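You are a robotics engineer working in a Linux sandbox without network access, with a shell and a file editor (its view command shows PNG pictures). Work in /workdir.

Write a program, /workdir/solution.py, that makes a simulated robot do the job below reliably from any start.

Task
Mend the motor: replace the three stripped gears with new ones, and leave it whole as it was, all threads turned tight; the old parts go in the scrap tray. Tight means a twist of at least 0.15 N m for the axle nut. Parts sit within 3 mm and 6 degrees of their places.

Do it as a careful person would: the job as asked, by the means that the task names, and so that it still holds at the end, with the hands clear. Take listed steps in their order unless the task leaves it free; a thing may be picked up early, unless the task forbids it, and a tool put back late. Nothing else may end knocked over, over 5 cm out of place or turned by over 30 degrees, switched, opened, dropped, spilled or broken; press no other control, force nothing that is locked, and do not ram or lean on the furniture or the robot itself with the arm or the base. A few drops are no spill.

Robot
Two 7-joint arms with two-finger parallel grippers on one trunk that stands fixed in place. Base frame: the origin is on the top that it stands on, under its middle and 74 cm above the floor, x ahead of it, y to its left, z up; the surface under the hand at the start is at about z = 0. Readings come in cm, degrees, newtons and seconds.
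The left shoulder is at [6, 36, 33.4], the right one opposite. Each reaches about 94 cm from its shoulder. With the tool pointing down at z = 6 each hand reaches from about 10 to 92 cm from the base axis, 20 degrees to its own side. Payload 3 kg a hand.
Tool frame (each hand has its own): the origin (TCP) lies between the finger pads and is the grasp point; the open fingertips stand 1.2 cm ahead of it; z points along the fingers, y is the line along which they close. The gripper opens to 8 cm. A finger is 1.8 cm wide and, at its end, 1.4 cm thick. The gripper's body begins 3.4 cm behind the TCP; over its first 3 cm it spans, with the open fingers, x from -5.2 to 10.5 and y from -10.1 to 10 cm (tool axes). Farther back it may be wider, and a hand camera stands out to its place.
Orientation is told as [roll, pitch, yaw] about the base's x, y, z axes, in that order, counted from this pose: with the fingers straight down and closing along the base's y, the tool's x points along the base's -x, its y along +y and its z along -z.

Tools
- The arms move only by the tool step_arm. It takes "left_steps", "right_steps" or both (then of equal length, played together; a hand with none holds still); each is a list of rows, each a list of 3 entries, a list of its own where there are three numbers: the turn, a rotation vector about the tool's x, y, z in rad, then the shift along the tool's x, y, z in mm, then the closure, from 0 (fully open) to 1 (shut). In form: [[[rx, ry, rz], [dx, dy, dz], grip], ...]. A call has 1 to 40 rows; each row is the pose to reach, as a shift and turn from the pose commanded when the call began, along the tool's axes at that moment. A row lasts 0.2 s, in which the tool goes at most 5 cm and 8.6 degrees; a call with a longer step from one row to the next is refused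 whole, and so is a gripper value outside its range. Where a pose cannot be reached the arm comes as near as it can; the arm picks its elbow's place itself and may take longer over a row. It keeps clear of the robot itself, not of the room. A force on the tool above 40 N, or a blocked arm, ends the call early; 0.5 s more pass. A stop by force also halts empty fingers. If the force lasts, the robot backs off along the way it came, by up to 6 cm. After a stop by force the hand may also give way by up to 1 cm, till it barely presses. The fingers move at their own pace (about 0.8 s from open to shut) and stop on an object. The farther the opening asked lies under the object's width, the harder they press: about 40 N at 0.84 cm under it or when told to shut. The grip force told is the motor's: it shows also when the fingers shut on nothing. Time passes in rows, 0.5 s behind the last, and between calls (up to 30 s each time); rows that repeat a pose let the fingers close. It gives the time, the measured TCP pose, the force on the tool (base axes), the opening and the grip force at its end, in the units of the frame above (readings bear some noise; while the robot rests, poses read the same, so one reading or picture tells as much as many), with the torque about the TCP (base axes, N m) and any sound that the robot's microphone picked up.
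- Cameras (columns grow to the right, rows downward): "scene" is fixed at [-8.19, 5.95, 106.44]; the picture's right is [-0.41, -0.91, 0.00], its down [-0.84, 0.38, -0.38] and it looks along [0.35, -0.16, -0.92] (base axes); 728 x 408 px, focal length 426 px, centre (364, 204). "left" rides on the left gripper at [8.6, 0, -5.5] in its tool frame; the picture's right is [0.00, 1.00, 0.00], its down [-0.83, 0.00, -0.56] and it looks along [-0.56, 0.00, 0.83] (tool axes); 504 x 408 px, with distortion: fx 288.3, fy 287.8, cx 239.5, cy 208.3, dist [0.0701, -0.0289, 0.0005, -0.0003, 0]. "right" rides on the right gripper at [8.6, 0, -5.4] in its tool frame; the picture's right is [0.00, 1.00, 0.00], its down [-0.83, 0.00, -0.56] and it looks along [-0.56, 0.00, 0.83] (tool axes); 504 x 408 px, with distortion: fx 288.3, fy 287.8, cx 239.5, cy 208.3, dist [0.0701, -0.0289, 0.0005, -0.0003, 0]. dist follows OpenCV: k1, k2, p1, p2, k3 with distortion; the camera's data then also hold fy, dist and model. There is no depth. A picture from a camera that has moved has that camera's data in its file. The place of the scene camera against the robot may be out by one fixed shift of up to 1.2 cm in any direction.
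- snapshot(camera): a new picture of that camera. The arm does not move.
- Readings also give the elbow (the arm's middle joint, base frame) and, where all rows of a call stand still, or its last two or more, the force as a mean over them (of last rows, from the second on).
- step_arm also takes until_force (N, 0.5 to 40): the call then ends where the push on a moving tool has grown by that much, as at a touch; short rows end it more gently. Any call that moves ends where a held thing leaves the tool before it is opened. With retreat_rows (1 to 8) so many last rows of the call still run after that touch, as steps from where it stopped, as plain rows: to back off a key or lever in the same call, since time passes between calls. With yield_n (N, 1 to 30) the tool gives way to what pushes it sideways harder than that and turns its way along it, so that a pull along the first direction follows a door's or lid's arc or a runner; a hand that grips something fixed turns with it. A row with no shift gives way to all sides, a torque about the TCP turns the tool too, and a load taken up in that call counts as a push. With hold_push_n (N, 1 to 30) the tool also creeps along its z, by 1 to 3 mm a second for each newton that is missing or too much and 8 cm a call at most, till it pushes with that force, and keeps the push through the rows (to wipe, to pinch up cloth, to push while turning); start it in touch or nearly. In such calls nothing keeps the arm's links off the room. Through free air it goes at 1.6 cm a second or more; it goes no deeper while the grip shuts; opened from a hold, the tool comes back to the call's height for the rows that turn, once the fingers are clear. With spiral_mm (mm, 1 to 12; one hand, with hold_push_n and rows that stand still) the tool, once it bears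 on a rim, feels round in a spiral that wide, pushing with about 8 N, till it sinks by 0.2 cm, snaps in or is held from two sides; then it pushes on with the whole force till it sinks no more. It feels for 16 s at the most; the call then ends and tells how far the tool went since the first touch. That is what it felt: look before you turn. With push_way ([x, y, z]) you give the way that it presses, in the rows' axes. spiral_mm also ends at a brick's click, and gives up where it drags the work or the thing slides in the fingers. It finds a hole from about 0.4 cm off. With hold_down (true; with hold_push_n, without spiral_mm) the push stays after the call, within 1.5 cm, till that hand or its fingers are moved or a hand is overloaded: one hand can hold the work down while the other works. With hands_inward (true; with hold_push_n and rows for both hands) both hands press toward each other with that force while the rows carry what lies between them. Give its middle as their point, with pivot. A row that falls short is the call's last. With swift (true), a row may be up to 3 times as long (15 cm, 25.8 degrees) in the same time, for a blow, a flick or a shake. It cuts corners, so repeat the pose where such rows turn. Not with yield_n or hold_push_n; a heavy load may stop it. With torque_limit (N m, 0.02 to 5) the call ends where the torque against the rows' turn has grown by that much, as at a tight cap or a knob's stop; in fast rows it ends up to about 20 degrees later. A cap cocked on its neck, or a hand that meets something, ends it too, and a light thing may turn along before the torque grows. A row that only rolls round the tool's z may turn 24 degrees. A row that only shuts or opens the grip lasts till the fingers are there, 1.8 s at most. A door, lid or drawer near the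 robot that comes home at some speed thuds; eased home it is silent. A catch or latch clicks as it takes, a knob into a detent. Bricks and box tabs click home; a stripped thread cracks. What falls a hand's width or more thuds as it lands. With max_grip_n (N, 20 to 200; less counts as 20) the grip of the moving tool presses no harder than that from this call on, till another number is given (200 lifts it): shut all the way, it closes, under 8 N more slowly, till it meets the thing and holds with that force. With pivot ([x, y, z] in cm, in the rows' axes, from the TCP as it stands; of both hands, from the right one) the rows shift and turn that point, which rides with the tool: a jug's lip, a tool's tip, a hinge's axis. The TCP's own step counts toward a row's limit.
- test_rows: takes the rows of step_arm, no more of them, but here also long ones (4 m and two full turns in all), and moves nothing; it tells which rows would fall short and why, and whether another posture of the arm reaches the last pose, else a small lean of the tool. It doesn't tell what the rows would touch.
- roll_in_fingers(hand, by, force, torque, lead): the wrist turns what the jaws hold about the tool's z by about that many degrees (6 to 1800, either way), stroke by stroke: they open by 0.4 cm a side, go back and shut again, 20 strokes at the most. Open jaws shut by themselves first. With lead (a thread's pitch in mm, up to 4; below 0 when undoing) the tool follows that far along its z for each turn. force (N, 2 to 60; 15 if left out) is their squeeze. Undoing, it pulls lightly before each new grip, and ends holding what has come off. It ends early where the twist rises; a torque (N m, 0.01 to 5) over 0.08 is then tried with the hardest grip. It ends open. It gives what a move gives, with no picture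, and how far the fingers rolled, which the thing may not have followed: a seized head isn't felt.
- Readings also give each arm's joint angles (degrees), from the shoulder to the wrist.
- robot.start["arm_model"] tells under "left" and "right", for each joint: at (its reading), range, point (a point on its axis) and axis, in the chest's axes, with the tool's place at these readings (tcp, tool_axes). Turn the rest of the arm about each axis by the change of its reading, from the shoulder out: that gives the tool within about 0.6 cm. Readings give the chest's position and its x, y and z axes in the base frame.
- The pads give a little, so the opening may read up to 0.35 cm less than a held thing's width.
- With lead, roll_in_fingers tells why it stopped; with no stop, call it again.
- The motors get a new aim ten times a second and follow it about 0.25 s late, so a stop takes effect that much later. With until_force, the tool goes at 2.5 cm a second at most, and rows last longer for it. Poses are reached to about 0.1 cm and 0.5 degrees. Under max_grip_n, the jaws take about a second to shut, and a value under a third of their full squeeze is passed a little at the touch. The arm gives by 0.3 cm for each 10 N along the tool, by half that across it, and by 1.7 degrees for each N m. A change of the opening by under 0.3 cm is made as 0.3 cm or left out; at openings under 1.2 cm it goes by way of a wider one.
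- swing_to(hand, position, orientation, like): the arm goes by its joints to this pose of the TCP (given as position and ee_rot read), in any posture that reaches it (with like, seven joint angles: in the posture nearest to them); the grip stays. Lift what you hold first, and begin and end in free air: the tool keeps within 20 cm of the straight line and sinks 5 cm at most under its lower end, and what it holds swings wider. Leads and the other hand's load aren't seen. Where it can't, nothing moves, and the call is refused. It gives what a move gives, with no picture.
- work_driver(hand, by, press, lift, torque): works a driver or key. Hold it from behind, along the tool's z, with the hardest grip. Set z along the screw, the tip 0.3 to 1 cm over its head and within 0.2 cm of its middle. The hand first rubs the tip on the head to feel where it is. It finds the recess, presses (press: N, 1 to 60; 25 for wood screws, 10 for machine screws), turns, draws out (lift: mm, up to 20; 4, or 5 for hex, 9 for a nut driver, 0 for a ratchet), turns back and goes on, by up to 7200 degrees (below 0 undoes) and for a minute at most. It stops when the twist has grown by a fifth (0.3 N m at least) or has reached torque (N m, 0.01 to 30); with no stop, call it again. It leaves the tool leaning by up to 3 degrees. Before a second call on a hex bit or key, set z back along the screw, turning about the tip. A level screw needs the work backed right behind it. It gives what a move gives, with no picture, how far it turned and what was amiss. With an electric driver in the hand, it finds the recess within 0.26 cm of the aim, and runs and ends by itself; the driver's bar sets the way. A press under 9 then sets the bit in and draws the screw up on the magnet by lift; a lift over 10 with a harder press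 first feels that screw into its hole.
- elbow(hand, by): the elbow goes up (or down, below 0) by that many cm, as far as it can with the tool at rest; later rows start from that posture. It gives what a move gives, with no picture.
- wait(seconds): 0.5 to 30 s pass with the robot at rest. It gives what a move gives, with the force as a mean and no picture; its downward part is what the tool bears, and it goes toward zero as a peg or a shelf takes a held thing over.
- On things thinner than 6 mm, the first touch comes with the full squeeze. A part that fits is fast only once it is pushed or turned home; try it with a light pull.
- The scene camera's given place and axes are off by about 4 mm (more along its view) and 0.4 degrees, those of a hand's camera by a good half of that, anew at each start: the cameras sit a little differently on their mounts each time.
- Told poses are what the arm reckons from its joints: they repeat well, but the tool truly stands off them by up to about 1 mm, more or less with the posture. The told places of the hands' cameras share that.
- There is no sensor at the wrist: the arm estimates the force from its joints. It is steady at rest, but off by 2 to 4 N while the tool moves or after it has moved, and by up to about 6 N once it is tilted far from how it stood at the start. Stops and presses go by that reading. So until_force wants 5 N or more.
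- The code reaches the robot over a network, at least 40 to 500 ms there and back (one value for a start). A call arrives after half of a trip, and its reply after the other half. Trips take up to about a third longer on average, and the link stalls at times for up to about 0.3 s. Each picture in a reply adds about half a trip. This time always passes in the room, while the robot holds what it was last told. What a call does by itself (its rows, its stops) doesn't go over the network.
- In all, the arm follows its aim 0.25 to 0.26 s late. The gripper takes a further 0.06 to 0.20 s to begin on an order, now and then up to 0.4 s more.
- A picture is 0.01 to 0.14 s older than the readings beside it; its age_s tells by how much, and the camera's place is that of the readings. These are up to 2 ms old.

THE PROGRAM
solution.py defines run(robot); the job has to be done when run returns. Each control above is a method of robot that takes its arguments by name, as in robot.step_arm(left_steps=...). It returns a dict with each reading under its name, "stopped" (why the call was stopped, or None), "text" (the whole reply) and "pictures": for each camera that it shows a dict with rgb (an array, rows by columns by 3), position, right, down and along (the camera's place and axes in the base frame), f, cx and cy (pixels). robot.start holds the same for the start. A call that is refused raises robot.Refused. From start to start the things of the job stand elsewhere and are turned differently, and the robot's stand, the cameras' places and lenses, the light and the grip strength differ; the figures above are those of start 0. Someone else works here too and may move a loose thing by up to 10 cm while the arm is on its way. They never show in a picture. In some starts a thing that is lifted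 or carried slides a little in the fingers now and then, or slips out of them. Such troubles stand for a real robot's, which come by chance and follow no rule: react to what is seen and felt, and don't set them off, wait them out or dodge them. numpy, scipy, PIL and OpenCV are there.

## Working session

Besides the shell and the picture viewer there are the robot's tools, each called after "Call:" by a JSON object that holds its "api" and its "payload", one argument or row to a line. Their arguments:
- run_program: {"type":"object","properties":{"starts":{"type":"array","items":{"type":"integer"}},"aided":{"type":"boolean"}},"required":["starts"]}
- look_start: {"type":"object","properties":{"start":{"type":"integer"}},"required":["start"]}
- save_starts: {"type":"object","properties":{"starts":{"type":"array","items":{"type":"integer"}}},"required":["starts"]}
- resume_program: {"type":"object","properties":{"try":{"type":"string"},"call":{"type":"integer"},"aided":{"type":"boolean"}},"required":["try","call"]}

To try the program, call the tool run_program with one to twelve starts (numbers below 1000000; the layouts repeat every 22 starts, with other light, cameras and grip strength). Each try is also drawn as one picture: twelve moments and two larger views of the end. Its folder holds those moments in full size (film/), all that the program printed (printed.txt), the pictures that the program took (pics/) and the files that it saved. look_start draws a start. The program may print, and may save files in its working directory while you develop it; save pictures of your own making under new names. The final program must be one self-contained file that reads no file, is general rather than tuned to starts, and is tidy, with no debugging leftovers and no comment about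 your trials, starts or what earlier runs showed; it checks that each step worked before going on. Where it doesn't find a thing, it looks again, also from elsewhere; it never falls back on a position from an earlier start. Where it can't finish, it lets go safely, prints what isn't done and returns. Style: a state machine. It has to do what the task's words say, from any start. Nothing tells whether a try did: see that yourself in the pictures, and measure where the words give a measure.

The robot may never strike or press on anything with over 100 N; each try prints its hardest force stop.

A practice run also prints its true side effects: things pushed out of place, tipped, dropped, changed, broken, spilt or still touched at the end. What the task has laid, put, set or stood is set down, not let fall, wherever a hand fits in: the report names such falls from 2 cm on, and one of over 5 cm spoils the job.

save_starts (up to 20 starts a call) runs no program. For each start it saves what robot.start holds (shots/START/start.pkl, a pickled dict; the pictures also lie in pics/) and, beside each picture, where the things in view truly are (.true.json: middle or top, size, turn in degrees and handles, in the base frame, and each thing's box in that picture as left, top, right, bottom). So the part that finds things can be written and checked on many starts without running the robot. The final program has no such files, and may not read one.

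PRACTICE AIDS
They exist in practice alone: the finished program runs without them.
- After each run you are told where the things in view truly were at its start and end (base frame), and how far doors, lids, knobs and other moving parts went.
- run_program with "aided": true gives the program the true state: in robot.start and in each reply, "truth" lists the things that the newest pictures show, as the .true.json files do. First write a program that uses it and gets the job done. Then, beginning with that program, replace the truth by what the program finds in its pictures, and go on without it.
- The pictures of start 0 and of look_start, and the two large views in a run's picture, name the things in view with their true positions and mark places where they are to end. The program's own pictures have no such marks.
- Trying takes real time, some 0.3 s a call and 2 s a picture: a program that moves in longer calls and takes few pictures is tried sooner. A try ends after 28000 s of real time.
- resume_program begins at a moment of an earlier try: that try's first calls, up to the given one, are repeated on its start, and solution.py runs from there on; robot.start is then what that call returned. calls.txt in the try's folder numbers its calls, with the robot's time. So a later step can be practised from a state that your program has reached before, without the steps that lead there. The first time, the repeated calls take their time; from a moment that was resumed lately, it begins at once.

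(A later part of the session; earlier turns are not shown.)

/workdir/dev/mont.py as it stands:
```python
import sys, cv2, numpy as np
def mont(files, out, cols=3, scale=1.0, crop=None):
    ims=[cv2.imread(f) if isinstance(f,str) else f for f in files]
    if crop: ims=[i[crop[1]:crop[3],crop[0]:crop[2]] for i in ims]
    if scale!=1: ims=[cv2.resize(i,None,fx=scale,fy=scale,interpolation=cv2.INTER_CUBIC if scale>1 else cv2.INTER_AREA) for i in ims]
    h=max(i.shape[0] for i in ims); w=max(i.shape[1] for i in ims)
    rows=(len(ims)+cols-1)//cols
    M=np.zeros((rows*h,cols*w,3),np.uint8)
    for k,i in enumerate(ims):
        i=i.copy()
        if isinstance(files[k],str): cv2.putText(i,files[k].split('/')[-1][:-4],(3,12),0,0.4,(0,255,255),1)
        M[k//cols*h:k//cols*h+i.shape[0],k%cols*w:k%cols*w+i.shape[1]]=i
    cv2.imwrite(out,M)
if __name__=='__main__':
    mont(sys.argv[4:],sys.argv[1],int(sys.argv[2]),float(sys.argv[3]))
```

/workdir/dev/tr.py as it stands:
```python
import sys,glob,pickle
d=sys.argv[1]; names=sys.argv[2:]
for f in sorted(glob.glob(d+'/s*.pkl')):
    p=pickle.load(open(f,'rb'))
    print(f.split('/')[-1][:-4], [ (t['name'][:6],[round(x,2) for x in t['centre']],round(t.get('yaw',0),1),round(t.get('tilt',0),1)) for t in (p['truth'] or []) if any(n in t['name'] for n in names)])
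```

```bash
cd /workdir; cat > dev/lg.sh <<'E'
#!/bin/bash
# lg.sh run from to
awk -v a=$2 -v b=$3 '/^  # /{n=$2} n>=a && n<=b' runs/$1/log.txt | sed "s/{'until_force': \([0-9]*\)}/uf\1/; s/stopped in row//; s/ (left hand)//; s/ (right hand)//; s/np.float64//g" | cut -c1-${4:-170}
E
chmod +x dev/lg.sh; dev/lg.sh 023_start101 55 80 | grep -v test; python dev/tr.py runs/023_start101 spacer | sed -n 9,16p; python dev/tr.py runs/023_start100 leaflet | sed -n 8,26p | tr '\n' ' '
```

```text
  # 55 259.2 r322   [15.04,-7.95,16.94] [-0.2,0.1,-120.3] [-0.6,0.0,-2.1] 2.12 [47.9,-0.6,30.5,146.9,0.6,33.8,-42.4]  
  # 56 260.2 r323   [15.05,-7.93,18.79] [-0.2,0.1,-120.3] [1.2,0.2,-0.5] 2.12 [48.1,-3.5,30.6,146.3,3.1,36.9,-44.2]  
   pic s011_lift_spacer (call 57)
STATE set_aside spacer
  . SPOT spacer [array([ 53.98,  32.16,   1.34,  -0.2 ,   0.1 , -49.76])]
  # 59 265.7 r329   [47.53,28.66,18.81] [0.0,0.4,-58.2] [-0.7,-0.6,-0.4] 2.12 [8.7,-7.2,1.3,151.2,-0.1,36.2,-48.0]  
  # 60 267.2 r330   [54.02,32.1,13.85] [-0.6,0.0,-50.0] [-0.2,0.2,0.3] 0.0 [5.9,8.5,-1.3,140.8,1.2,31.1,-46.4] STOP  6: the held thing left the tool ['heard: thud']
set_aside: the part has left the fingers
STATE recover spacer
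   pic s012_recover_spacer (call 61)
  # 62 268.8 r331   [54.03,32.08,13.85] [-0.5,-0.1,-50.1] [-0.4,0.2,0.1] 5.38 [5.9,8.5,-1.3,140.8,1.2,31.0,-46.4]  
  # 63 270.2 r332   [53.99,32.07,19.26] [-0.5,-0.1,-50.1] [0.8,-0.6,-0.2] 5.38 [5.8,1.3,-1.3,139.9,0.7,39.1,-46.0]  
STATE search spacer
  # 65 275.5 r335   [30.08,-0.05,40.01] [-0.3,-0.1,-154.1] [-0.1,0.0,0.2] 5.38 [40.1,-23.0,14.1,131.6,5.8,71.1,-102.8]  
  # 66 277.1 r336   [24.09,-8.0,40.02] [0.1,-0.2,-179.9] [-0.4,0.2,-0.1] 5.38 [47.3,-15.7,18.5,124.7,5.4,70.3,-116.7]  
   pic s013_search_spacer (call 67)
FOUND [ 56.3   47.4    0.05 180.     0.   -55.  ]
STATE reach_for_loose_part spacer
  # 69 283.0 r340   [52.23,40.62,40.09] [-0.1,-0.3,-44.1] [0.6,-0.1,-1.6] 3.58 [1.3,-17.0,-6.4,126.7,-1.7,70.1,-48.4]  
  # 70 286.2 r342   [56.39,47.46,7.46] [0.2,0.0,-25.2] [-1.2,-0.4,-0.5] 3.58 [-5.1,22.0,-6.9,133.7,5.8,24.4,-42.1]  
   pic s014_reach_for_loose_part_spacer (call 71)
STATE grasp spacer
  # 72 287.5 r343   [56.34,47.4,3.61] [0.3,0.0,-25.2] [-0.9,-0.4,0.4] 3.58 [-6.2,27.8,-5.5,132.5,7.1,19.8,-43.0]  
  # 73 289.7 r344  uf7 [56.22,47.43,1.35] [-0.3,0.2,-24.7] [0.7,-0.2,0.0] 3.58 [-7.2,31.2,-4.5,131.3,7.9,18.1,-43.3]  
  # 74 291.1 r345   [56.22,47.42,1.34] [-0.3,0.2,-24.7] [0.6,-0.2,0.0] 2.12 [-7.2,31.2,-4.5,131.3,7.9,18.1,-43.3]  
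STATE lift spacer
  # 75 292.8 r346   [56.2,47.35,3.85] [-0.3,0.2,-24.7] [0.5,-0.7,-0.3] 2.12 [-6.5,27.3,-5.3,132.5,7.1,20.8,-42.7]  
  # 76 293.8 r347   [56.19,47.39,6.39] [-0.3,0.2,-24.7] [0.2,0.2,-2.0] 2.12 [-6.0,23.4,-6.1,133.5,6.2,23.6,-42.0]  
   pic s015_lift_spacer (call 77)
STATE set_aside spacer
  . SPOT spacer [array([  54.01,   32.14,   -1.34,  179.7 ,   -0.2 , -110.36])]
set_aside: no way leads there
STATE recover spacer
   pic s016_recover_spacer (call 102)
s008_lift_axle [('axle s', [15.0, -8.0, 13.7], -90.0, 0)]
s009_set_aside_axle [('axle s', [15.0, -8.0, 13.7], -90.0, 0)]
s010_reach_into_motor_spacer [('axle s', [15.0, -8.0, 13.7], -90.0, 0)]
s011_lift_spacer [('axle s', [14.9, -8.0, 18.1], -90.0, 0)]
s012_recover_spacer [('axle s', [56.3, 47.4, 0.7], -55.0, 180)]
s013_search_spacer [('axle s', [56.3, 47.4, 0.7], -55.0, 180)]
s014_reach_for_loose_part_spacer [('axle s', [56.3, 47.4, 0.7], -55.0, 180)]
s015_lift_spacer [('axle s', [56.3, 47.3, 5.7], -55.0, 180)]
s007_reach_into_motor_axle [('hub mo', [45.1, 2.6, 13.3], -93.0, 0)] s008_lift_axle [('hub mo', [45.1, 2.6, 13.3], -93.0, 0)] s009_set_aside_axle [('hub mo', [47.4, 1.1, 13.3], -99.0, 0)] s010_reach_into_motor_spacer [('hub mo', [47.4, 1.1, 13.3], -99.0, 0)] s011_lift_spacer [('hub mo', [47.4, 1.1, 13.3], -99.0, 0)] s012_set_aside_spacer [('hub mo', [47.4, 1.1, 13.3], -99.0, 0)] s013_reach_into_motor_hub [('hub mo', [47.4, 1.1, 13.3], -99.0, 0)] s014_lift_hub [('hub mo', [47.4, 1.1, 13.3], -99.0, 0)] s015_set_aside_hub [('hub mo', [47.4, 1.1, 13.3], -99.0, 0)] s016_inspect_gearing_retaining [('hub mo', [47.4, 1.1, 13.3], -99.0, 0)] s017_reach_into_motor_retaining [('hub mo', [47.4, 1.1, 13.3], -99.0, 0)] s018_lift_retaining [('hub mo', [47.4, 1.1, 13.3], -99.0, 0)] s019_set_aside_retaining [] s020_reach_into_motor_stripped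 [('hub mo', [47.4, 1.1, 13.3], -99.0, 0)] s021_lift_stripped [('hub mo', [47.4, 1.1, 13.3], -99.0, 0)] 
```

```bash
cd /workdir && dev/lg.sh 023_start120 95 371 150 | grep -v '^   test' | grep -v '   pic' | grep -v 'next_move' | sed 's/\[[-0-9.,]*\]  *$//' | head -170
```

```text
  # 95 355.9 r395   [15.11,11.9,19.19] [0.0,40.0,0.1] [-1.9,2.9,1.6] 3.77 
STATE grasp retaining plate
  # 97 357.9 r396   [15.21,12.04,13.69] [0.1,40.0,0.2] [-1.0,0.8,1.2] 3.77 
  # 98 360.2 r397  uf7 [15.11,12.03,11.51] [0.1,40.0,-0.3] [-1.3,3.2,1.7] 3.77 
  # 99 361.4 r398   [15.11,12.03,11.51] [0.1,40.0,-0.3] [-1.1,3.3,2.0] 2.82 
STATE lift retaining plate
  # 100 363.2 r400   [15.1,11.99,14.05] [0.1,40.0,-0.3] [-1.5,2.5,-0.1] 2.82 
  # 101 364.8 r402   [15.1,12.05,19.32] [0.0,40.0,-0.3] [-0.8,2.5,-0.6] 2.82 
STATE set_aside retaining plate
  . SPOT retaining plate [array([ 60.  , -34.09,   1.92,  -0.  ,  40.  , -57.79])]
  # 104 371.1 r407   [41.96,-26.09,22.29] [-0.1,40.3,-41.1] [-1.5,4.3,1.1] 2.82 
  # 105 374.7 r410   [60.04,-34.12,8.05] [0.3,39.8,-57.8] [-0.8,2.4,0.1] 2.82 
  # 106 376.0 r411   [60.02,-34.09,6.47] [0.2,39.8,-57.9] [-0.8,2.4,0.9] 2.82 [-10.9,36.9,4.3,107.8,30.3,65.9,30.8] STOP  3: the arm was blocked ['the
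set_aside:  3: the arm was blocked; the commanded pose is now the measured one
STATE recover retaining plate
  # 108 379.1 r414   [60.0,-34.12,19.24] [0.2,39.9,-57.9] [-1.4,3.9,-0.6] 2.82 [-11.4,23.4,3.9,108.5,29.0,77.5,36.5]  ['stops so far: 1']
STATE set_aside retaining plate
  . SPOT retaining plate [array([ 60.  , -34.09,   1.92,  -0.  ,  40.  , -57.79])]
  # 110 382.1 r416   [60.03,-34.06,7.92] [-0.1,40.1,-57.7] [-0.9,2.9,-0.2] 2.82 [-10.7,35.5,4.0,107.7,29.9,67.6,31.4]  ['stops so far: 1']
  # 111 383.7 r418   [59.91,-34.18,2.93] [0.4,39.9,-57.7] [-2.3,2.7,0.2] 2.82 [-10.8,41.3,4.2,106.5,30.9,63.2,29.1]  ['stops so far: 1']
  # 112 386.8 r420  uf6 [60.02,-34.12,1.91] [-0.1,40.1,-58.0] [-1.5,1.9,3.7] 2.82 [-10.7,42.9,4.2,105.4,30.8,63.0,29.2] STOP  11: touch ['stops so far
  # 113 387.9 r421   [60.02,-34.11,1.9] [-0.1,40.1,-57.5] [-1.3,2.0,2.0] 3.74 [-10.6,43.0,4.2,105.2,30.5,63.3,29.0]  ['stops so far: 1']
  # 114 389.5 r422   [60.02,-34.09,7.96] [-0.1,40.0,-57.5] [-1.2,1.3,1.0] 3.74 [-10.7,35.4,4.0,107.7,29.9,67.7,31.4]  ['stops so far: 1']
STATE reach_into_motor stripped gear
  # 117 395.6 r425   [30.34,-16.64,19.1] [-0.3,20.0,61.2] [-0.2,1.6,-0.4] 5.44 [17.8,-18.4,25.1,157.8,0.6,57.8,-21.1]  ['stops so far: 1']
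  # 118 400.2 r427   [11.83,12.05,19.36] [0.2,-0.3,179.9] [-0.7,1.6,-1.2] 5.44 [48.2,2.0,34.8,139.4,-1.3,39.2,-96.0]  ['stops so far: 1']
STATE grasp stripped gear
  # 120 402.4 r429   [11.64,12.1,11.91] [-0.1,0.1,179.8] [-1.2,0.4,-1.0] 5.44 [50.6,13.6,31.0,140.4,-14.8,28.6,-85.9]  ['stops so far: 1']
  # 121 404.8 r430  uf7 [11.61,11.94,9.7] [-0.1,0.1,179.8] [-1.0,1.5,0.5] 5.44 [52.2,17.0,28.6,140.2,-19.0,25.8,-82.9]  ['stops so far: 1']
  # 122 406.6 r432   [11.62,11.99,9.71] [-0.2,0.1,179.8] [-1.0,1.9,0.4] 4.22 [52.2,17.1,28.6,140.2,-19.0,25.8,-82.9]  ['stops so far: 1']
STATE lift stripped gear
  # 123 408.4 r434   [11.65,11.96,12.15] [-0.1,0.1,179.8] [0.6,1.2,-1.5] 4.22 [50.0,13.1,31.6,140.7,-14.4,28.8,-86.2]  ['stops so far: 1']
  # 124 410.1 r435   [11.6,11.93,18.78] [-0.1,0.1,179.8] [-0.2,1.5,-2.1] 4.22 [47.1,2.4,36.2,140.2,-2.4,37.8,-94.7]  ['stops so far: 1']
STATE scrap stripped gear
  # 130 415.9 r443   [25.04,37.41,8.78] [0.0,0.1,135.1] [-0.7,0.0,-1.9] 4.22 [61.6,57.9,21.0,68.3,-21.2,57.5,-50.1]  ['stops so far: 1']
  # 132 418.1 r445   [25.19,37.34,2.78] [-0.2,-0.2,135.1] [-0.5,1.5,-0.4] 4.22 [62.4,64.2,19.8,66.0,-22.2,53.2,-50.1]  ['stops so far: 1']
  # 133 421.4 r448  uf6 [25.2,37.38,1.81] [0.2,0.2,135.1] [-0.5,1.3,0.6] 4.22 [62.8,65.7,19.6,64.3,-22.3,53.7,-50.2] STOP  13: touch ['stops so far: 1
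  # 134 422.6 r449   [25.21,37.26,1.83] [0.2,0.2,135.1] [-1.0,1.7,0.1] 5.41 [62.7,65.5,19.6,64.8,-22.3,53.5,-50.2]  ['stops so far: 1']
  # 135 424.2 r449   [25.17,37.26,7.86] [0.2,0.1,135.1] [-0.6,0.6,-1.4] 5.41 [61.6,58.8,20.9,68.1,-21.4,57.0,-50.2]  ['stops so far: 1']
STATE reach_into_motor stripped gear
  # 138 430.3 r453   [28.35,16.53,19.17] [0.3,-0.5,15.8] [-0.6,0.2,-1.7] 5.41 [59.8,14.2,7.3,122.5,-3.0,42.9,53.2]  ['stops so far: 1']
  # 139 434.8 r456   [16.73,9.03,19.27] [-0.6,0.0,-49.7] [0.9,0.0,-0.1] 5.41 [-1.4,-6.5,78.6,143.1,10.6,39.2,118.5]  ['stops so far: 1']
STATE grasp stripped gear
  # 141 437.0 r457   [16.76,9.09,11.91] [0.0,-0.1,-49.8] [-0.9,0.7,-1.1] 5.41 [-38.7,-20.1,119.6,142.7,34.5,31.8,101.8]  ['stops so far: 1']
  # 142 439.4 r459  uf7 [16.72,9.1,9.67] [0.0,-0.1,-50.3] [-0.7,-0.1,-0.3] 5.41 [-43.4,-23.7,125.4,141.9,40.5,30.2,98.3]  ['stops so far: 1']
  # 143 441.1 r460   [16.7,9.1,9.67] [0.0,0.0,-50.3] [-0.4,-0.3,-0.4] 4.22 [-43.4,-23.7,125.4,141.9,40.5,30.2,98.3]  ['stops so far: 1']
STATE lift stripped gear
  # 144 443.0 r462   [16.65,9.06,12.18] [0.0,0.0,-50.3] [-0.7,-0.2,-1.8] 4.22 [-37.1,-20.0,118.0,142.8,34.5,32.2,102.5]  ['stops so far: 1']
  # 145 444.7 r464   [16.67,9.09,18.78] [0.0,-0.1,-50.2] [0.3,-0.2,-1.8] 4.22 [-11.1,-21.4,89.5,142.1,32.3,43.0,103.7]  ['stops so far: 1']
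STATE scrap stripped gear
  # 163 454.0 r478   [28.09,30.58,8.9] [0.3,0.0,-15.1] [0.0,-0.2,-0.4] 4.22 [-76.0,-53.8,139.1,87.8,40.9,53.8,65.1]  ['stops so far: 1']
  # 165 456.2 r481   [27.95,30.47,2.71] [0.0,-0.1,-15.1] [-0.2,1.1,-1.7] 4.22 [-79.3,-59.2,143.9,85.7,41.9,49.1,64.9]  ['stops so far: 1']
  # 166 459.4 r484  uf6 [28.04,30.61,1.76] [0.1,-0.1,-15.1] [0.1,0.0,0.2] 4.22 [-79.7,-60.5,144.2,84.7,42.5,48.8,64.8] STOP  12: touch ['stops so far:
  # 167 460.6 r485   [28.04,30.61,1.75] [0.1,-0.1,-15.1] [0.0,0.2,-0.2] 5.41 [-79.7,-60.5,144.2,84.7,42.5,48.8,64.8]  ['stops so far: 1']
  # 168 462.1 r486   [27.95,30.56,7.69] [0.1,-0.1,-15.1] [-0.3,0.7,-3.1] 5.41 [-76.8,-54.7,140.3,87.4,40.7,53.0,65.3]  ['stops so far: 1']
STATE reach_into_motor stripped gear
  # 171 467.2 r490   [16.75,14.94,19.27] [-0.1,0.0,60.3] [-0.1,0.8,-1.7] 5.41 [-57.2,-9.8,135.3,132.3,10.3,41.2,10.5]  ['stops so far: 1']
STATE grasp stripped gear
  # 173 469.4 r492   [16.73,14.96,11.95] [-0.2,0.2,59.8] [-0.7,0.7,0.3] 5.41 [-62.7,-20.6,142.4,132.4,22.8,33.3,2.4]  ['stops so far: 1']
  # 174 471.8 r493  uf7 [16.7,14.91,9.69] [0.0,-0.1,60.2] [-1.9,0.3,0.6] 5.41 [-62.1,-24.5,142.7,132.1,28.8,31.2,-2.2]  ['stops so far: 1']
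  # 175 473.5 r495   [16.68,14.91,9.7] [0.0,-0.1,60.2] [-2.0,0.5,0.6] 4.22 [-62.1,-24.4,142.7,132.1,28.8,31.2,-2.2]  ['stops so far: 1']
STATE lift stripped gear
  # 176 475.2 r497   [16.68,14.89,12.18] [0.0,-0.1,60.2] [-0.9,1.1,-1.8] 4.22 [-59.1,-21.1,139.0,132.7,25.1,33.6,0.4]  ['stops so far: 1']
  # 177 477.0 r499   [16.67,14.94,18.82] [0.0,-0.1,60.2] [-0.1,0.4,-2.4] 4.22 [-51.6,-11.6,129.9,132.4,13.6,40.8,8.4]  ['stops so far: 1']
STATE scrap stripped gear
  # 201 488.0 r518   [24.78,26.21,8.83] [0.0,-0.1,89.9] [-0.1,1.3,-1.0] 4.22 [-78.1,-41.8,148.6,102.9,30.2,43.7,-35.2]  ['stops so far: 1']
  # 203 490.2 r520   [24.74,26.22,2.73] [0.0,0.0,89.9] [-0.7,0.6,-1.0] 4.22 [-74.7,-51.6,145.2,99.8,41.7,42.2,-41.4]  ['stops so far: 1']
  # 204 493.3 r524  uf6 [24.78,26.26,1.82] [0.0,-0.1,89.9] [-0.1,0.0,0.2] 4.22 [-75.2,-52.8,145.7,99.2,42.4,41.6,-41.7] STOP  12: touch ['stops so far
  # 205 494.6 r525   [24.77,26.26,1.81] [0.0,-0.1,89.9] [0.0,0.2,-0.4] 5.41 [-75.2,-52.8,145.7,99.2,42.4,41.7,-41.7]  ['stops so far: 1']
  # 206 496.5 r526   [24.86,26.19,7.84] [-0.1,-0.2,90.0] [-0.2,1.2,-2.7] 5.41 [-74.3,-45.0,144.2,102.2,36.1,44.6,-38.7]  ['stops so far: 1']
STATE reach_for_loose_part new gear
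  # 209 501.5 r531   [20.47,-3.2,9.7] [0.4,-0.1,115.1] [-0.9,0.9,-1.2] 5.71 [-60.5,-0.5,127.1,163.3,2.4,16.6,-50.8]  ['stops so far: 1']
STATE grasp new gear
  # 211 503.3 r533   [20.51,-3.14,5.83] [0.0,0.1,115.1] [0.3,0.0,-1.3] 5.71 [-70.0,-12.6,145.2,160.1,36.5,11.9,-75.2]  ['stops so far: 1']
  # 212 505.7 r535  uf7 [20.53,-3.2,3.74] [-0.1,0.2,115.2] [-1.6,0.2,-0.9] 5.71 [-64.1,-20.4,143.7,156.1,58.7,13.8,-91.8]  ['stops so far: 1']
  # 213 507.6 r537   [20.55,-3.24,3.71] [-0.3,-0.3,114.8] [-1.6,0.6,-0.6] 4.22 [-64.9,-20.3,144.5,156.1,60.2,13.3,-92.9]  ['stops so far: 1']
STATE lift new gear
  # 214 509.4 r539   [20.47,-3.24,6.21] [-0.2,-0.3,114.9] [-0.9,0.0,-1.5] 4.22 [-55.7,-14.8,133.2,159.4,47.3,14.6,-82.7]  ['stops so far: 1']
  # 215 510.6 r540   [20.51,-3.25,8.72] [-0.3,-0.2,114.9] [-1.9,2.0,-1.6] 4.22 [-39.7,-8.4,113.1,162.3,29.1,16.0,-69.4]  ['stops so far: 1']
STATE fit new gear
  # 218 515.5 r547   [11.69,11.99,18.78] [-0.3,-0.1,174.6] [-0.5,-0.1,-1.8] 4.22 [9.1,7.4,73.5,140.0,-11.4,38.1,-83.2]  ['stops so far: 1']
  # 220 517.5 r549   [11.6,12.01,12.99] [-0.2,-0.1,175.0] [0.8,0.6,0.4] 4.22 [23.5,19.1,56.9,139.6,-29.9,33.1,-70.5]  ['stops so far: 1']
  # 221 519.0 r551   [11.62,12.02,12.23] [-0.2,-0.1,174.5] [1.1,0.4,0.0] 4.22 [25.0,20.3,55.0,139.4,-31.6,32.5,-68.8]  ['stops so far: 1']
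  # 222 521.9 r554  uf7 [11.63,12.01,11.13] [-0.2,-0.1,174.5] [0.7,-0.1,1.0] 4.22 [27.1,22.0,52.5,139.0,-34.2,31.6,-67.1]  ['stops so far: 1']
  # 223 524.3 r557  uf7 [11.65,12.01,9.76] [-0.1,-0.1,174.5] [-1.6,0.7,1.2] 4.22 [29.5,24.0,49.5,138.5,-37.1,30.6,-65.0]  ['stops so far: 1']
  . FIT short by -0.02000000000000668
  # 224 525.6 r558   [11.63,12.03,9.63] [-0.1,-0.1,174.5] [-1.4,1.2,1.9] 5.41 [29.7,24.2,49.2,138.5,-37.4,30.5,-64.8]  ['stops so far: 1']
  # 225 527.7 r559   [11.62,11.99,19.16] [-0.2,-0.1,174.5] [-1.0,0.7,-1.3] 5.41 [7.9,6.3,75.0,139.8,-9.6,38.8,-84.2]  ['stops so far: 1']
STATE reach_for_loose_part new gear
  # 228 532.6 r564   [21.89,-10.58,9.68] [-0.1,0.1,101.0] [-0.2,1.0,-0.5] 5.71 [4.1,-13.0,66.5,171.4,41.1,18.1,-70.5]  ['stops so far: 1']
STATE grasp new gear
  # 230 535.0 r566   [21.76,-10.62,5.85] [0.4,-0.2,100.9] [1.1,0.3,-0.6] 5.71 [-62.2,-8.3,134.1,168.7,50.0,8.4,-78.4]  ['stops so far: 1']
  # 231 537.5 r567  uf7 [21.75,-10.59,3.73] [-0.1,-0.1,101.0] [-0.2,-0.1,-1.4] 5.71 [-61.3,-18.1,138.5,163.2,76.3,12.2,-98.3]  ['stops so far: 1']
  # 232 539.3 r569   [21.75,-10.6,3.72] [-0.1,-0.1,101.4] [0.2,0.3,-1.6] 4.22 [-61.3,-18.1,138.5,163.1,76.4,12.2,-98.8]  ['stops so far: 1']
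STATE lift new gear
  # 233 541.3 r571   [21.8,-10.59,6.22] [-0.1,-0.1,101.5] [-0.6,1.5,-2.7] 4.22 [-48.7,-10.0,122.1,168.4,54.3,10.4,-81.4]  ['stops so far: 1']
  # 234 542.6 r572   [21.73,-10.62,8.71] [0.1,0.4,101.4] [-0.4,1.1,-1.5] 4.22 [-8.3,-12.5,80.5,170.5,46.1,17.0,-74.3]  ['stops so far: 1']
STATE fit new gear
  # 237 548.6 r579   [18.21,3.26,18.87] [0.5,0.4,-10.0] [-0.4,-0.6,-0.1] 4.22 [-4.8,-45.0,80.6,149.0,57.1,56.8,42.2]  ['stops so far: 1']
  # 238 551.1 r582   [16.65,9.18,18.76] [0.4,0.5,-56.5] [0.2,-1.2,-1.4] 4.22 [-11.8,-33.4,89.7,140.8,46.7,49.3,100.2]  ['stops so far: 1']
  # 240 553.1 r585   [16.7,8.99,12.86] [0.1,0.1,-57.5] [-0.6,1.1,-0.8] 4.22 [-25.1,-31.3,106.3,141.3,50.0,40.5,99.3]  ['stops so far: 1']
  # 241 554.5 r586   [16.73,9.05,12.18] [0.4,0.6,-57.0] [-0.4,0.4,-0.8] 4.22 [-26.8,-31.4,108.5,141.3,51.6,39.2,97.7]  ['stops so far: 1']
  # 242 557.1 r589  uf7 [16.75,9.01,11.55] [0.4,0.6,-57.0] [-0.2,1.0,-1.6] 4.22 [-28.1,-31.9,110.1,141.2,52.6,38.7,96.9] STOP  9: touch ['stops so far
SPIRAL
  # 243 576.9 r618  {'hold_push_n': 8, 'spiral_mm': 4} [16.74,9.0,9.68] [0.2,0.4,-56.4] [11.2,13.1,2.7] 4.22 
  # 244 577.9 r620  uf7 [16.74,9.0,9.68] [0.0,0.6,-57.1] [10.6,14.2,7.6] 4.22 [-34.7,-30.6,117.3,140.9,52.3,35.3,97.0]  ['stops so far: 1']
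  . FIT short by 0.01999999999999602
  # 245 579.5 r622   [16.75,9.01,9.67] [0.0,0.6,-57.2] [-1.2,0.1,-0.9] 5.41 [-34.7,-30.6,117.3,140.9,52.5,35.4,97.0]  ['stops so far: 1']
  # 246 581.7 r623   [16.3,8.63,18.74] [-0.7,0.5,-57.2] [-0.5,0.5,-1.7] 5.41 [-9.8,-25.7,88.3,142.3,38.7,45.6,106.2]  ['stops so far: 1']
STATE reach_for_loose_part new gear
  # 279 597.3 r639   [23.22,-18.01,9.77] [0.0,15.1,42.2] [-0.5,1.1,-1.9] 5.71 [15.4,-13.0,35.8,172.6,16.9,34.3,-8.1]  ['stops so far: 1']
STATE grasp new gear
  # 281 599.2 r641   [23.24,-18.02,5.89] [0.0,14.9,42.2] [-1.5,2.1,-1.6] 5.71 [9.3,-0.2,37.1,172.1,3.1,23.0,1.1]  ['stops so far: 1']
  # 282 601.6 r642  uf7 [23.2,-17.96,3.75] [0.0,14.9,41.7] [-0.6,1.4,-0.2] 5.71 [10.2,7.4,30.9,170.8,-12.3,18.2,11.9]  ['stops so far: 1']
  # 283 603.5 r644   [23.21,-17.95,3.75] [0.1,14.9,41.7] [-0.5,1.4,0.1] 4.22 [10.2,7.4,31.0,170.8,-12.2,18.2,11.8]  ['stops so far: 1']
STATE lift new gear
  # 284 605.2 r646   [23.16,-17.97,6.24] [0.0,14.9,41.7] [0.0,2.2,-1.2] 4.22 [9.3,-1.5,38.1,172.2,5.8,23.9,-0.1]  ['stops so far: 1']
  # 285 606.5 r647   [23.16,-17.92,8.77] [0.1,14.9,41.7] [0.4,2.7,-1.9] 4.22 [10.5,-10.4,41.0,172.5,17.4,31.5,-7.8]  ['stops so far: 1']
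STATE set_aside new gear
  . SPOT new gear []
set_aside: no way leads there
STATE recover new gear
  # 288 609.8 r652   [23.19,-18.0,19.24] [0.0,14.9,41.7] [-0.8,1.6,-0.9] 4.22 [18.7,-37.1,31.9,169.9,21.7,60.4,-12.9]  ['stops so far: 1']
STATE fit new gear
  # 290 614.2 r656   [16.74,15.0,18.76] [0.0,15.0,52.7] [-0.9,0.9,-0.4] 4.22 [26.9,21.3,51.6,121.1,-11.6,59.7,32.9]  ['stops so far: 1']
  # 292 616.4 r660   [16.98,15.32,12.91] [0.1,15.0,53.3] [-0.4,-0.3,-0.6] 4.22 [31.3,28.8,46.2,121.2,-18.0,53.9,35.7]  ['stops so far: 1']
  # 293 617.6 r661   [17.09,15.28,12.22] [0.0,15.0,53.2] [-0.7,1.2,-1.1] 4.22 [31.8,29.6,45.5,121.1,-18.7,53.2,36.0]  ['stops so far: 1']
  # 294 620.6 r664  uf7 [17.0,15.36,11.18] [0.1,15.0,53.2] [-0.2,1.0,-0.6] 4.22 [32.6,30.9,44.6,121.1,-19.7,52.2,36.6]  ['stops so far: 1']
  # 295 623.3 r667  uf7 [16.98,15.32,9.83] [0.0,15.0,52.7] [0.5,0.5,0.7] 4.22 [33.6,32.4,43.3,121.0,-20.7,50.8,37.6] STOP  8: touch ['stops so far: 1'
  . FIT short by 0.0699999999999914
  # 296 624.5 r669   [16.99,15.33,9.82] [0.0,15.0,52.7] [0.7,0.6,0.3] 5.41 [33.6,32.4,43.3,121.0,-20.7,50.8,37.6]  ['stops so far: 1']
  # 297 626.7 r670   [17.02,15.31,19.23] [0.0,14.9,52.8] [-1.4,1.1,-1.9] 5.41 [27.9,21.0,50.4,120.2,-11.0,60.4,32.2]  ['stops so far: 1']
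STATE reach_for_loose_part retaining plate
  # 300 632.7 r675   [57.24,-32.66,22.25] [-0.3,39.0,-53.0] [-1.0,3.0,0.9] 4.22 [-17.5,17.6,12.3,112.7,24.5,79.3,37.0]  ['stops so far: 1']
  # 301 634.7 r676   [60.17,-34.09,7.97] [0.3,40.0,-57.2] [-1.2,2.0,1.5] 4.22 [-18.2,36.1,12.2,107.9,25.2,65.9,34.2]  ['stops so far: 1']
STATE grasp retaining plate
  # 303 636.6 r678   [60.0,-34.23,4.15] [0.3,39.9,-57.3] [-1.1,3.0,0.6] 4.22 [-17.8,40.5,11.7,107.0,25.2,62.6,32.7]  ['the right wrist leant on someth
  # 304 639.1 r680  uf7 [60.07,-34.15,1.91] [-0.3,40.2,-58.1] [-0.7,2.3,1.0] 4.22 [-17.4,43.6,11.5,105.5,25.3,61.3,32.6]  ['stops so far: 1']
  # 305 641.0 r682   [60.07,-34.18,1.91] [-0.3,40.3,-58.1] [-0.8,2.6,1.1] 2.82 [-17.5,43.6,11.4,105.5,25.3,61.4,32.6]  ['stops so far: 1']
STATE lift retaining plate
  # 306 642.8 r684   [60.08,-34.12,4.43] [-0.3,40.2,-58.1] [-1.1,2.3,-1.6] 2.82 [-17.6,40.3,11.6,106.8,25.4,63.2,33.4]  ['stops so far: 1']
  # 307 644.0 r686   [60.0,-34.06,4.8] [-0.3,40.2,-58.1] [-0.7,2.4,-1.6] 2.82 [-17.6,39.8,11.6,107.1,25.5,63.4,33.5] STOP  2: the arm was blocked ['th
lift:  2: the arm was blocked; the commanded pose is now the measured one
STATE recover retaining plate
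  # 309 647.2 r690   [60.02,-34.07,19.18] [-0.3,40.2,-58.1] [-1.2,2.0,-0.4] 2.82 [-18.7,24.1,12.0,108.4,26.0,76.8,38.8]  ['the right wrist leant on so
STATE fit retaining plate
  # 311 653.1 r697   [22.58,-6.28,22.37] [-0.3,40.4,-16.8] [-0.2,1.3,-0.5] 2.82 [7.0,-17.1,36.8,151.7,44.7,75.1,32.0]  ['stops so far: 2']
  # 312 655.9 r700   [15.19,11.94,19.39] [-0.1,40.3,0.2] [-0.6,2.8,0.2] 2.82 [18.7,16.4,50.1,129.0,28.9,59.6,50.0]  ['stops so far: 2']
  # 314 657.3 r702   [15.16,12.01,19.03] [-0.1,40.3,-0.9] [-1.0,2.6,-0.5] 2.82 [18.8,16.7,50.0,129.4,29.4,58.6,50.4]  ['stops so far: 2']
  # 315 658.5 r704   [15.18,12.02,18.34] [-0.1,40.3,-0.8] [-1.5,2.7,0.1] 2.82 [19.3,17.7,49.6,129.5,28.9,57.6,50.3]  ['stops so far: 2']
  # 316 661.4 r706  uf7 [15.22,12.04,17.24] [-0.1,40.3,-0.8] [-2.0,2.8,-0.6] 2.82 [20.0,19.4,48.9,129.7,28.0,56.0,50.2]  ['stops so far: 2']
  # 317 668.0 r716  uf7 [15.23,12.02,11.51] [-0.1,40.3,-0.9] [-2.4,2.6,1.4] 2.82 [23.9,27.9,44.8,129.7,24.1,48.5,49.6]  ['stops so far: 2']
  . FIT short by -0.08000000000000185
  # 318 669.4 r719   [15.23,12.03,11.51] [-0.1,40.3,-0.9] [-2.3,2.7,2.0] 3.74 [23.9,27.9,44.8,129.7,24.1,48.5,49.6]  ['stops so far: 2']
  # 319 671.5 r720   [15.24,12.0,19.2] [-0.1,40.3,-0.9] [-1.0,2.8,0.1] 3.74 [19.2,16.2,49.5,129.4,29.8,58.9,50.2]  ['stops so far: 2']
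STATE reach_for_loose_part hub shell
  # 322 677.5 r726   [56.09,-19.91,19.61] [-0.1,-0.1,62.4] [0.2,0.7,-0.7] 4.83 [-2.7,7.8,20.5,131.3,-4.2,41.3,-41.6]  ['stops so far: 2']
  # 323 678.7 r727   [56.03,-19.98,13.94] [-0.1,-0.1,62.5] [-1.3,1.1,-1.5] 4.83 [-1.6,14.8,18.9,132.4,-8.6,33.7,-38.6]  ['stops so far: 2']
STATE grasp hub shell
  # 325 680.5 r729   [56.07,-20.02,10.07] [0.3,0.2,62.7] [-1.6,-0.4,-1.9] 4.83 [-0.4,20.2,17.1,131.8,-11.7,29.6,-36.8]  ['stops so far: 2']
  # 326 682.9 r731  uf7 [56.11,-20.02,7.92] [-0.2,-0.1,62.2] [-1.5,0.2,-1.1] 4.83 [-0.8,23.3,17.0,131.6,-15.1,26.6,-33.8]  ['stops so far: 2']
  # 327 684.6 r733   [56.1,-20.04,7.9] [-0.1,-0.1,62.3] [-2.1,-0.1,-0.7] 3.37 [-1.0,23.3,17.1,131.6,-15.0,26.6,-34.1]  ['stops so far: 2']
STATE lift hub shell
  # 328 686.3 r736   [56.06,-20.07,10.38] [-0.2,-0.1,62.3] [0.0,1.1,-7.0] 3.37 [-2.1,19.8,18.7,132.2,-12.9,29.5,-35.5]  ['stops so far: 2']
  # 329 687.5 r737   [56.07,-20.03,12.95] [-0.2,-0.1,62.3] [-0.6,0.7,-7.8] 3.37 [-3.1,16.3,20.1,132.4,-10.4,32.5,-37.2]  ['stops so far: 2']
STATE fit hub shell
  # 332 693.6 r745   [33.66,-2.58,37.57] [-0.1,0.2,94.2] [0.3,-0.1,-4.5] 3.37 [13.5,-26.0,32.8,134.3,14.5,68.7,-56.0]  ['stops so far: 2']
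  # 333 697.4 r751   [14.98,12.03,25.8] [-0.3,-0.3,120.4] [-1.2,1.3,-6.4] 3.37 [20.6,-8.9,58.3,135.8,10.1,48.9,-48.5]  ['stops so far: 2']
  # 335 699.6 r754   [15.0,11.9,18.99] [-0.2,-0.2,119.4] [-0.3,1.0,-6.3] 3.37 [19.2,4.8,59.8,139.2,-6.8,38.3,-35.2]  ['stops so far: 2']
  # 336 700.8 r755   [14.97,11.94,18.15] [-0.2,-0.2,119.4] [0.2,-0.1,-6.4] 3.37 [20.0,6.7,58.9,139.3,-9.6,37.3,-33.1]  ['stops so far: 2']
```

```bash
cd /workdir && dev/lg.sh 023_start100 36 48 170 | grep -v '^   test'; python dev/tr.py runs/023_start120 'axle nut' | awk '{print $1,$4,$5,$6,$7}' | tr '\n' ' ' | sed 's/_[a-z_]* *\([^s]\)/ \1/g' | cut -c1-1500; dev/lg.sh 023_start120 334 360 150 | grep -v '^   test' | grep -v '   pic' | grep -v 'next_move' | sed 's/\[[-0-9.,]*\]  *\[.stops.*$//' ; python dev/mont.py v/a.png 4 1 runs/023_start120/s002*.png runs/023_start120/s019*.png $(ls runs/023_start120/s*loose_part_axle.png | head -1) runs/023_start101/s012*.png
```

```text
  # 36 221.5 r286   [14.98,1.99,20.54] [0.5,0.1,61.3] [0.4,1.3,-0.6] 1.86 [26.2,-33.9,54.0,160.5,38.0,48.2,108.7]  
  # 37 226.8 r291   [15.02,1.95,20.51] [0.1,0.1,-87.9] [0.3,2.0,-0.3] 1.86 [52.2,-23.9,25.7,162.5,15.5,40.5,-23.9]  
  # 38 228.5 r293   [14.95,2.04,20.52] [0.1,0.1,-114.9] [0.9,1.2,-0.3] 1.86 [56.9,-23.5,20.5,162.8,12.3,40.0,-48.5]  
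  # 39 229.6 r294 elbow {'by': 15} [14.96,2.05,20.51] [0.1,0.1,-115.4] [0.6,1.4,-0.7] 1.86 [57.0,-23.4,20.4,162.8,12.2,40.0,-48.9]  ['left hand out of reach, approached a
   pic s008_lift_axle (call 40)
STATE set_aside axle nut
  . SPOT axle nut [array([ 55.94,  34.03,   1.71,   0.1 ,   0.1 , -92.29])]
  # 42 236.0 r301   [48.98,31.43,26.35] [-0.2,0.1,-95.3] [0.2,1.0,0.0] 1.86 [26.6,-15.4,-20.4,145.4,-7.1,49.5,-83.8]  
  # 43 239.1 r305   [55.96,33.99,7.71] [0.4,-0.3,-92.4] [0.4,0.9,-0.1] 1.82 [20.7,20.6,-16.5,136.8,15.2,23.7,-101.2]  
  # 44 240.7 r306   [56.0,34.03,2.7] [0.0,0.3,-92.4] [-0.1,0.7,-0.1] 1.82 [17.6,28.4,-12.5,134.7,18.1,18.3,-103.1]  ['the left forearm leant on something, up to 7 N']
  # 45 243.7 r308  uf6 [55.99,34.04,1.9] [0.0,0.3,-92.4] [0.4,1.8,0.7] 1.82 [16.9,29.7,-11.7,134.2,18.6,17.4,-103.5] STOP  10: touch 
  # 46 245.0 r309   [55.99,34.04,1.9] [0.0,0.3,-92.4] [0.5,1.8,0.4] 3.23 [16.9,29.7,-11.7,134.2,18.6,17.4,-103.5]  
  # 47 246.8 r310   [55.91,34.0,7.9] [0.0,0.3,-92.5] [1.3,1.6,1.2] 3.23 [20.3,20.3,-16.2,136.9,12.9,24.1,-99.3]  
   pic s009_set_aside_axle (call 48)
STATE next_move spacer
STATE reach_into_motor spacer
s000 [15.0, 12.0, 14.9], -90.0, s001 [15.0, 12.0, 14.9], -90.0, s002 [15.0, 12.0, 14.9], -90.0, s003 [15.0, 12.0, 14.9], -90.0, s004 [15.0, 12.0, 14.9], -90.0, s005 [15.0, 12.0, 14.9], -90.0, s006 [15.0, 12.0, 14.9], -90.0, s007 [15.0, 12.0, 14.9], -90.0, s008 [15.0, 12.0, 19.5], 90.0, s009 [44.0, -20.0, 0.6], 38.0, s010 [44.0, -20.0, 0.6], 38.0, s011 [44.0, -20.0, 0.6], 38.0, s012 [44.0, -20.0, 0.6], 38.0, s013 [45.3, -12.8, 0.6], 40.0, s014 [45.3, -12.8, 0.6], 40.0, s015 [45.3, -12.8, 0.6], 40.0, s016 [45.3, -12.8, 0.6], 40.0, s017 [45.3, -12.8, 0.6], 40.0, s018 [45.3, -12.8, 0.6], 40.0, s019 [45.3, -12.8, 0.6], 40.0, s020 [45.3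, -12.8, 0.6], 40.0, s021 [45.3, -12.8, 0.6], 40.0, s022 [45.3, -12.8, 0.6], 40.0, s023 [45.3, -12.8, 0.6], 40.0, s024 [45.3, -12.8, 0.6], 40.0, s025 [45.3, -12.8, 0.6], 40.0, s026 [45.3, -12.8, 0.6], 40.0, s027 [45.3, -12.8, 0.6], 40.0, s028 [45.3, -12.8, 0.6], 40.0, s029 [45.3, -12.8, 0.6], 40.0, s030 [45.3, -12.8, 0.6], 40.0, s031 [45.3, -12.8, 0.6], 40.0, s032 [45.3, -12.8, 0.6], 40.0, s033 [45.3, -12.8, 0.6], 40.0, s034 [45.3, -12.8, 0.6], 40.0, s035 [45.3, -12.8, 0.6], 40.0, s036 [45.3, -12.8, 0.6], 40.0, s037 [45.3, -12.8, 0.6], 40.0, s038 [45.3, -12.8, 0.6], 40.0, s039 [45.3, -12.8, 0.6], 40.0, s040 [45.3, -12.8, 0.6], 40.0, s041 [45.3, -12.8, 0.6], 40.0, s042 [45.3, -12.8, 0.6], 40.0, s043 [45.3, -12.8, 0.6], 40.0, s044 [45.3, -12.8, 0.6], 40.0, s045 [45.3, -12.8, 0.6], 40.0, s046 [45.3, -12.8, 0.6], 40.0, s047 [45.3, -12.8, 0.6], 40.0, s048
  # 335 699.6 r754   [15.0,11.9,18.99] [-0.2,-0.2,119.4] [-0.3,1.0,-6.3] 3.37 
  # 336 700.8 r755   [14.97,11.94,18.15] [-0.2,-0.2,119.4] [0.2,-0.1,-6.4] 3.37 
  # 337 703.6 r760  uf7 [15.02,11.88,17.24] [-0.4,-0.6,119.4] [-1.0,2.0,-4.7] 3.37 
  # 338 709.4 r772  uf7 [15.03,11.96,12.93] [-0.2,-0.2,119.3] [0.1,1.2,-5.9] 3.37 [27.3,16.7,49.6,139.2,-24.5,31.9,-22.6] STOP  23: touch ['stops so f
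  . FIT short by 0.030000000000001137
  # 339 710.8 r775   [15.04,11.88,12.86] [-0.2,-0.2,119.3] [-0.2,1.7,-0.7] 4.59 
  # 340 712.7 r777   [15.06,11.91,19.16] [-0.2,-0.2,119.3] [-0.6,0.8,-2.0] 4.59 
STATE reach_for_loose_part spacer
  # 343 718.5 r782   [43.92,-24.04,7.38] [0.1,-0.1,77.2] [-0.8,0.4,0.1] 3.57 
STATE grasp spacer
  # 345 720.3 r785   [44.09,-23.98,3.58] [0.0,0.3,77.2] [-1.0,0.5,-1.0] 3.57 
  # 346 722.7 r787  uf7 [43.94,-24.09,1.43] [0.1,-0.2,77.2] [-0.8,0.4,-0.2] 3.57 
  # 347 724.0 r789   [43.94,-24.09,1.44] [0.1,-0.2,77.2] [-0.8,0.7,0.1] 2.07 
STATE lift spacer
  # 348 725.8 r792   [44.0,-24.08,3.88] [0.1,-0.2,77.2] [-1.0,1.5,-2.6] 2.07 
  # 349 727.0 r794   [43.96,-24.1,6.38] [0.1,-0.2,77.2] [-0.3,1.6,-1.8] 2.07 
STATE fit spacer
  # 352 733.2 r805   [18.27,5.74,18.78] [-0.1,-0.1,113.8] [-0.8,1.9,-1.6] 2.07 
  # 353 734.8 r808   [15.09,11.9,18.82] [0.0,-0.2,119.7] [0.1,0.0,-1.9] 2.07 
  # 355 736.3 r811   [15.05,11.99,18.47] [0.0,-0.2,120.3] [-0.1,0.2,-1.0] 2.07 
  # 356 737.7 r813   [15.12,11.99,17.65] [0.0,-0.2,120.3] [-0.2,-0.2,-0.9] 2.07 
  # 357 740.5 r818  uf7 [15.1,11.94,16.69] [0.1,-0.2,119.7] [0.0,0.0,-0.4] 2.07 
  # 358 743.8 r827  uf7 [15.05,11.98,14.4] [0.1,-0.2,120.1] [-0.3,-2.1,2.7] 2.07 
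  . FIT short by 0.030000000000006466
  # 359 745.0 r830   [15.07,11.97,14.23] [0.2,-0.2,120.1] [0.8,-0.7,0.5] 3.37 
  # 360 746.6 r833   [15.05,11.96,19.05] [0.1,-0.3,120.2] [-0.6,1.1,-1.5] 3.37 
STATE reach_for_loose_part axle nut
```

View /workdir/v/a.png

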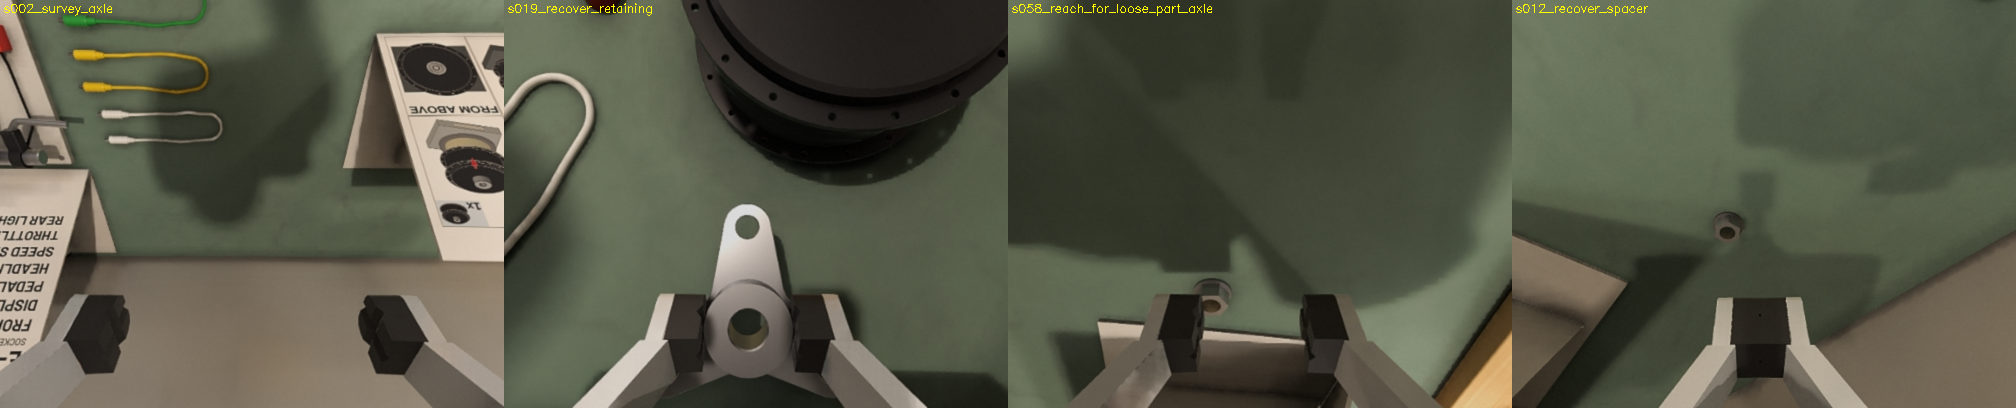

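```bash
cd /workdir && ls runs/023_start120/*.png | xargs -n1 basename | sed 's/.png//' | tr '\n' ' '; cat > dev/data.py <<'E'
import pickle, cv2, numpy as np, glob
def load(f):
    f=f[:-4] if f.endswith(('.png','.pkl')) else f
    p=pickle.load(open(f+'.pkl','rb')); p['rgb']=cv2.imread(f+'.png')[...,::-1].copy(); p['file']=f; return p
def pic(run,k): return load(glob.glob(f'/workdir/runs/{run}/s{k:03d}_*.pkl')[0])
def proj(p,P):
    Q=np.asarray(P,float)-np.array(p['position']); d=Q@np.array(p['along']); x=Q@np.array(p['right'])/d; y=Q@np.array(p['down'])/d
    k1,k2,p1,p2,k3=p['dist']; r=x*x+y*y; g=1+k1*r+k2*r*r
    return np.stack([p['cx']+p['f']*(x*g+2*p1*x*y+p2*(r+2*x*x)),p['cy']+p['fy']*(y*g+p1*(r+2*y*y)+2*p2*x*y)],-1)
def crop(p,P,half,out=660,gamma=0.7):
    u,v=proj(p,P); s=out/(2*half)
    M=np.array([[s,0,out/2-s*u],[0,s,out/2-s*v]])
    im=cv2.warpAffine(p['rgb'][...,::-1].copy(),M,(out,out),flags=cv2.INTER_CUBIC)
    return (255*(im/255.)**gamma).astype('u1'),M
def thing(p,name,near=None):
    c=[t for t in p['truth'] if t['name']==name]
    if near is not None: c.sort(key=lambda t:np.linalg.norm(np.array(t['centre'])-near))
    return c[0] if c else None
E
python - <<'E'
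import sys; sys.path.insert(0,'dev')
from data import *; from mont import mont
R='023_start120'
ims=[]
p=pic('022_start102',6); ims.append(crop(p,[15,-8,12],150,gamma=.5)[0])
p=pic('022_start100',4); ims.append(crop(p,[15,2,12],125,gamma=.5)[0])
p=pic('021_start0',12); ims.append(crop(p,[58,37.9,6],150,gamma=.5)[0])
p=pic('022_start102',6); ims.append(crop(p,[15,-8,14.5],50)[0])
p=pic('021_start0',6); ims.append(crop(p,[42,26,.6],40)[0])
p=pic('021_start0',5); ims.append(crop(p,p['tcp'],70)[0])
mont(ims,'v/a.png',3)
E
```

```text
film s000_survey_axle s001_survey_axle s002_survey_axle s003_survey_axle s004_survey_axle s005_survey_axle s006_survey_axle s007_reach_into_motor_axle s008_lift_axle s009_set_aside_axle s010_reach_into_motor_spacer s011_lift_spacer s012_set_aside_spacer s013_reach_into_motor_hub s014_lift_hub s015_set_aside_hub s016_inspect_gearing_retaining s017_reach_into_motor_retaining s018_lift_retaining s019_recover_retaining s020_set_aside_retaining s021_reach_into_motor_stripped s022_lift_stripped s023_scrap_stripped s024_scrap_stripped s025_reach_into_motor_stripped s026_lift_stripped s027_scrap_stripped s028_scrap_stripped s029_reach_into_motor_stripped s030_lift_stripped s031_scrap_stripped s032_scrap_stripped s033_reach_for_loose_part_new s034_lift_new s035_fit_new s036_fit_new s037_reach_for_loose_part_new s038_lift_new s039_fit_new s040_fit_new s041_reach_for_loose_part_new s042_lift_new s043_recover_new s044_fit_new s045_fit_new s046_reach_for_loose_part_retaining s047_recover_retaining s048_fit_retaining s049_fit_retaining s050_reach_for_loose_part_hub s051_lift_hub s052_fit_hub s053_fit_hub s054_reach_for_loose_part_spacer s055_lift_spacer s056_fit_spacer s057_fit_spacer s058_reach_for_loose_part_axle s059_recover_axle s060_search_axle 
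```

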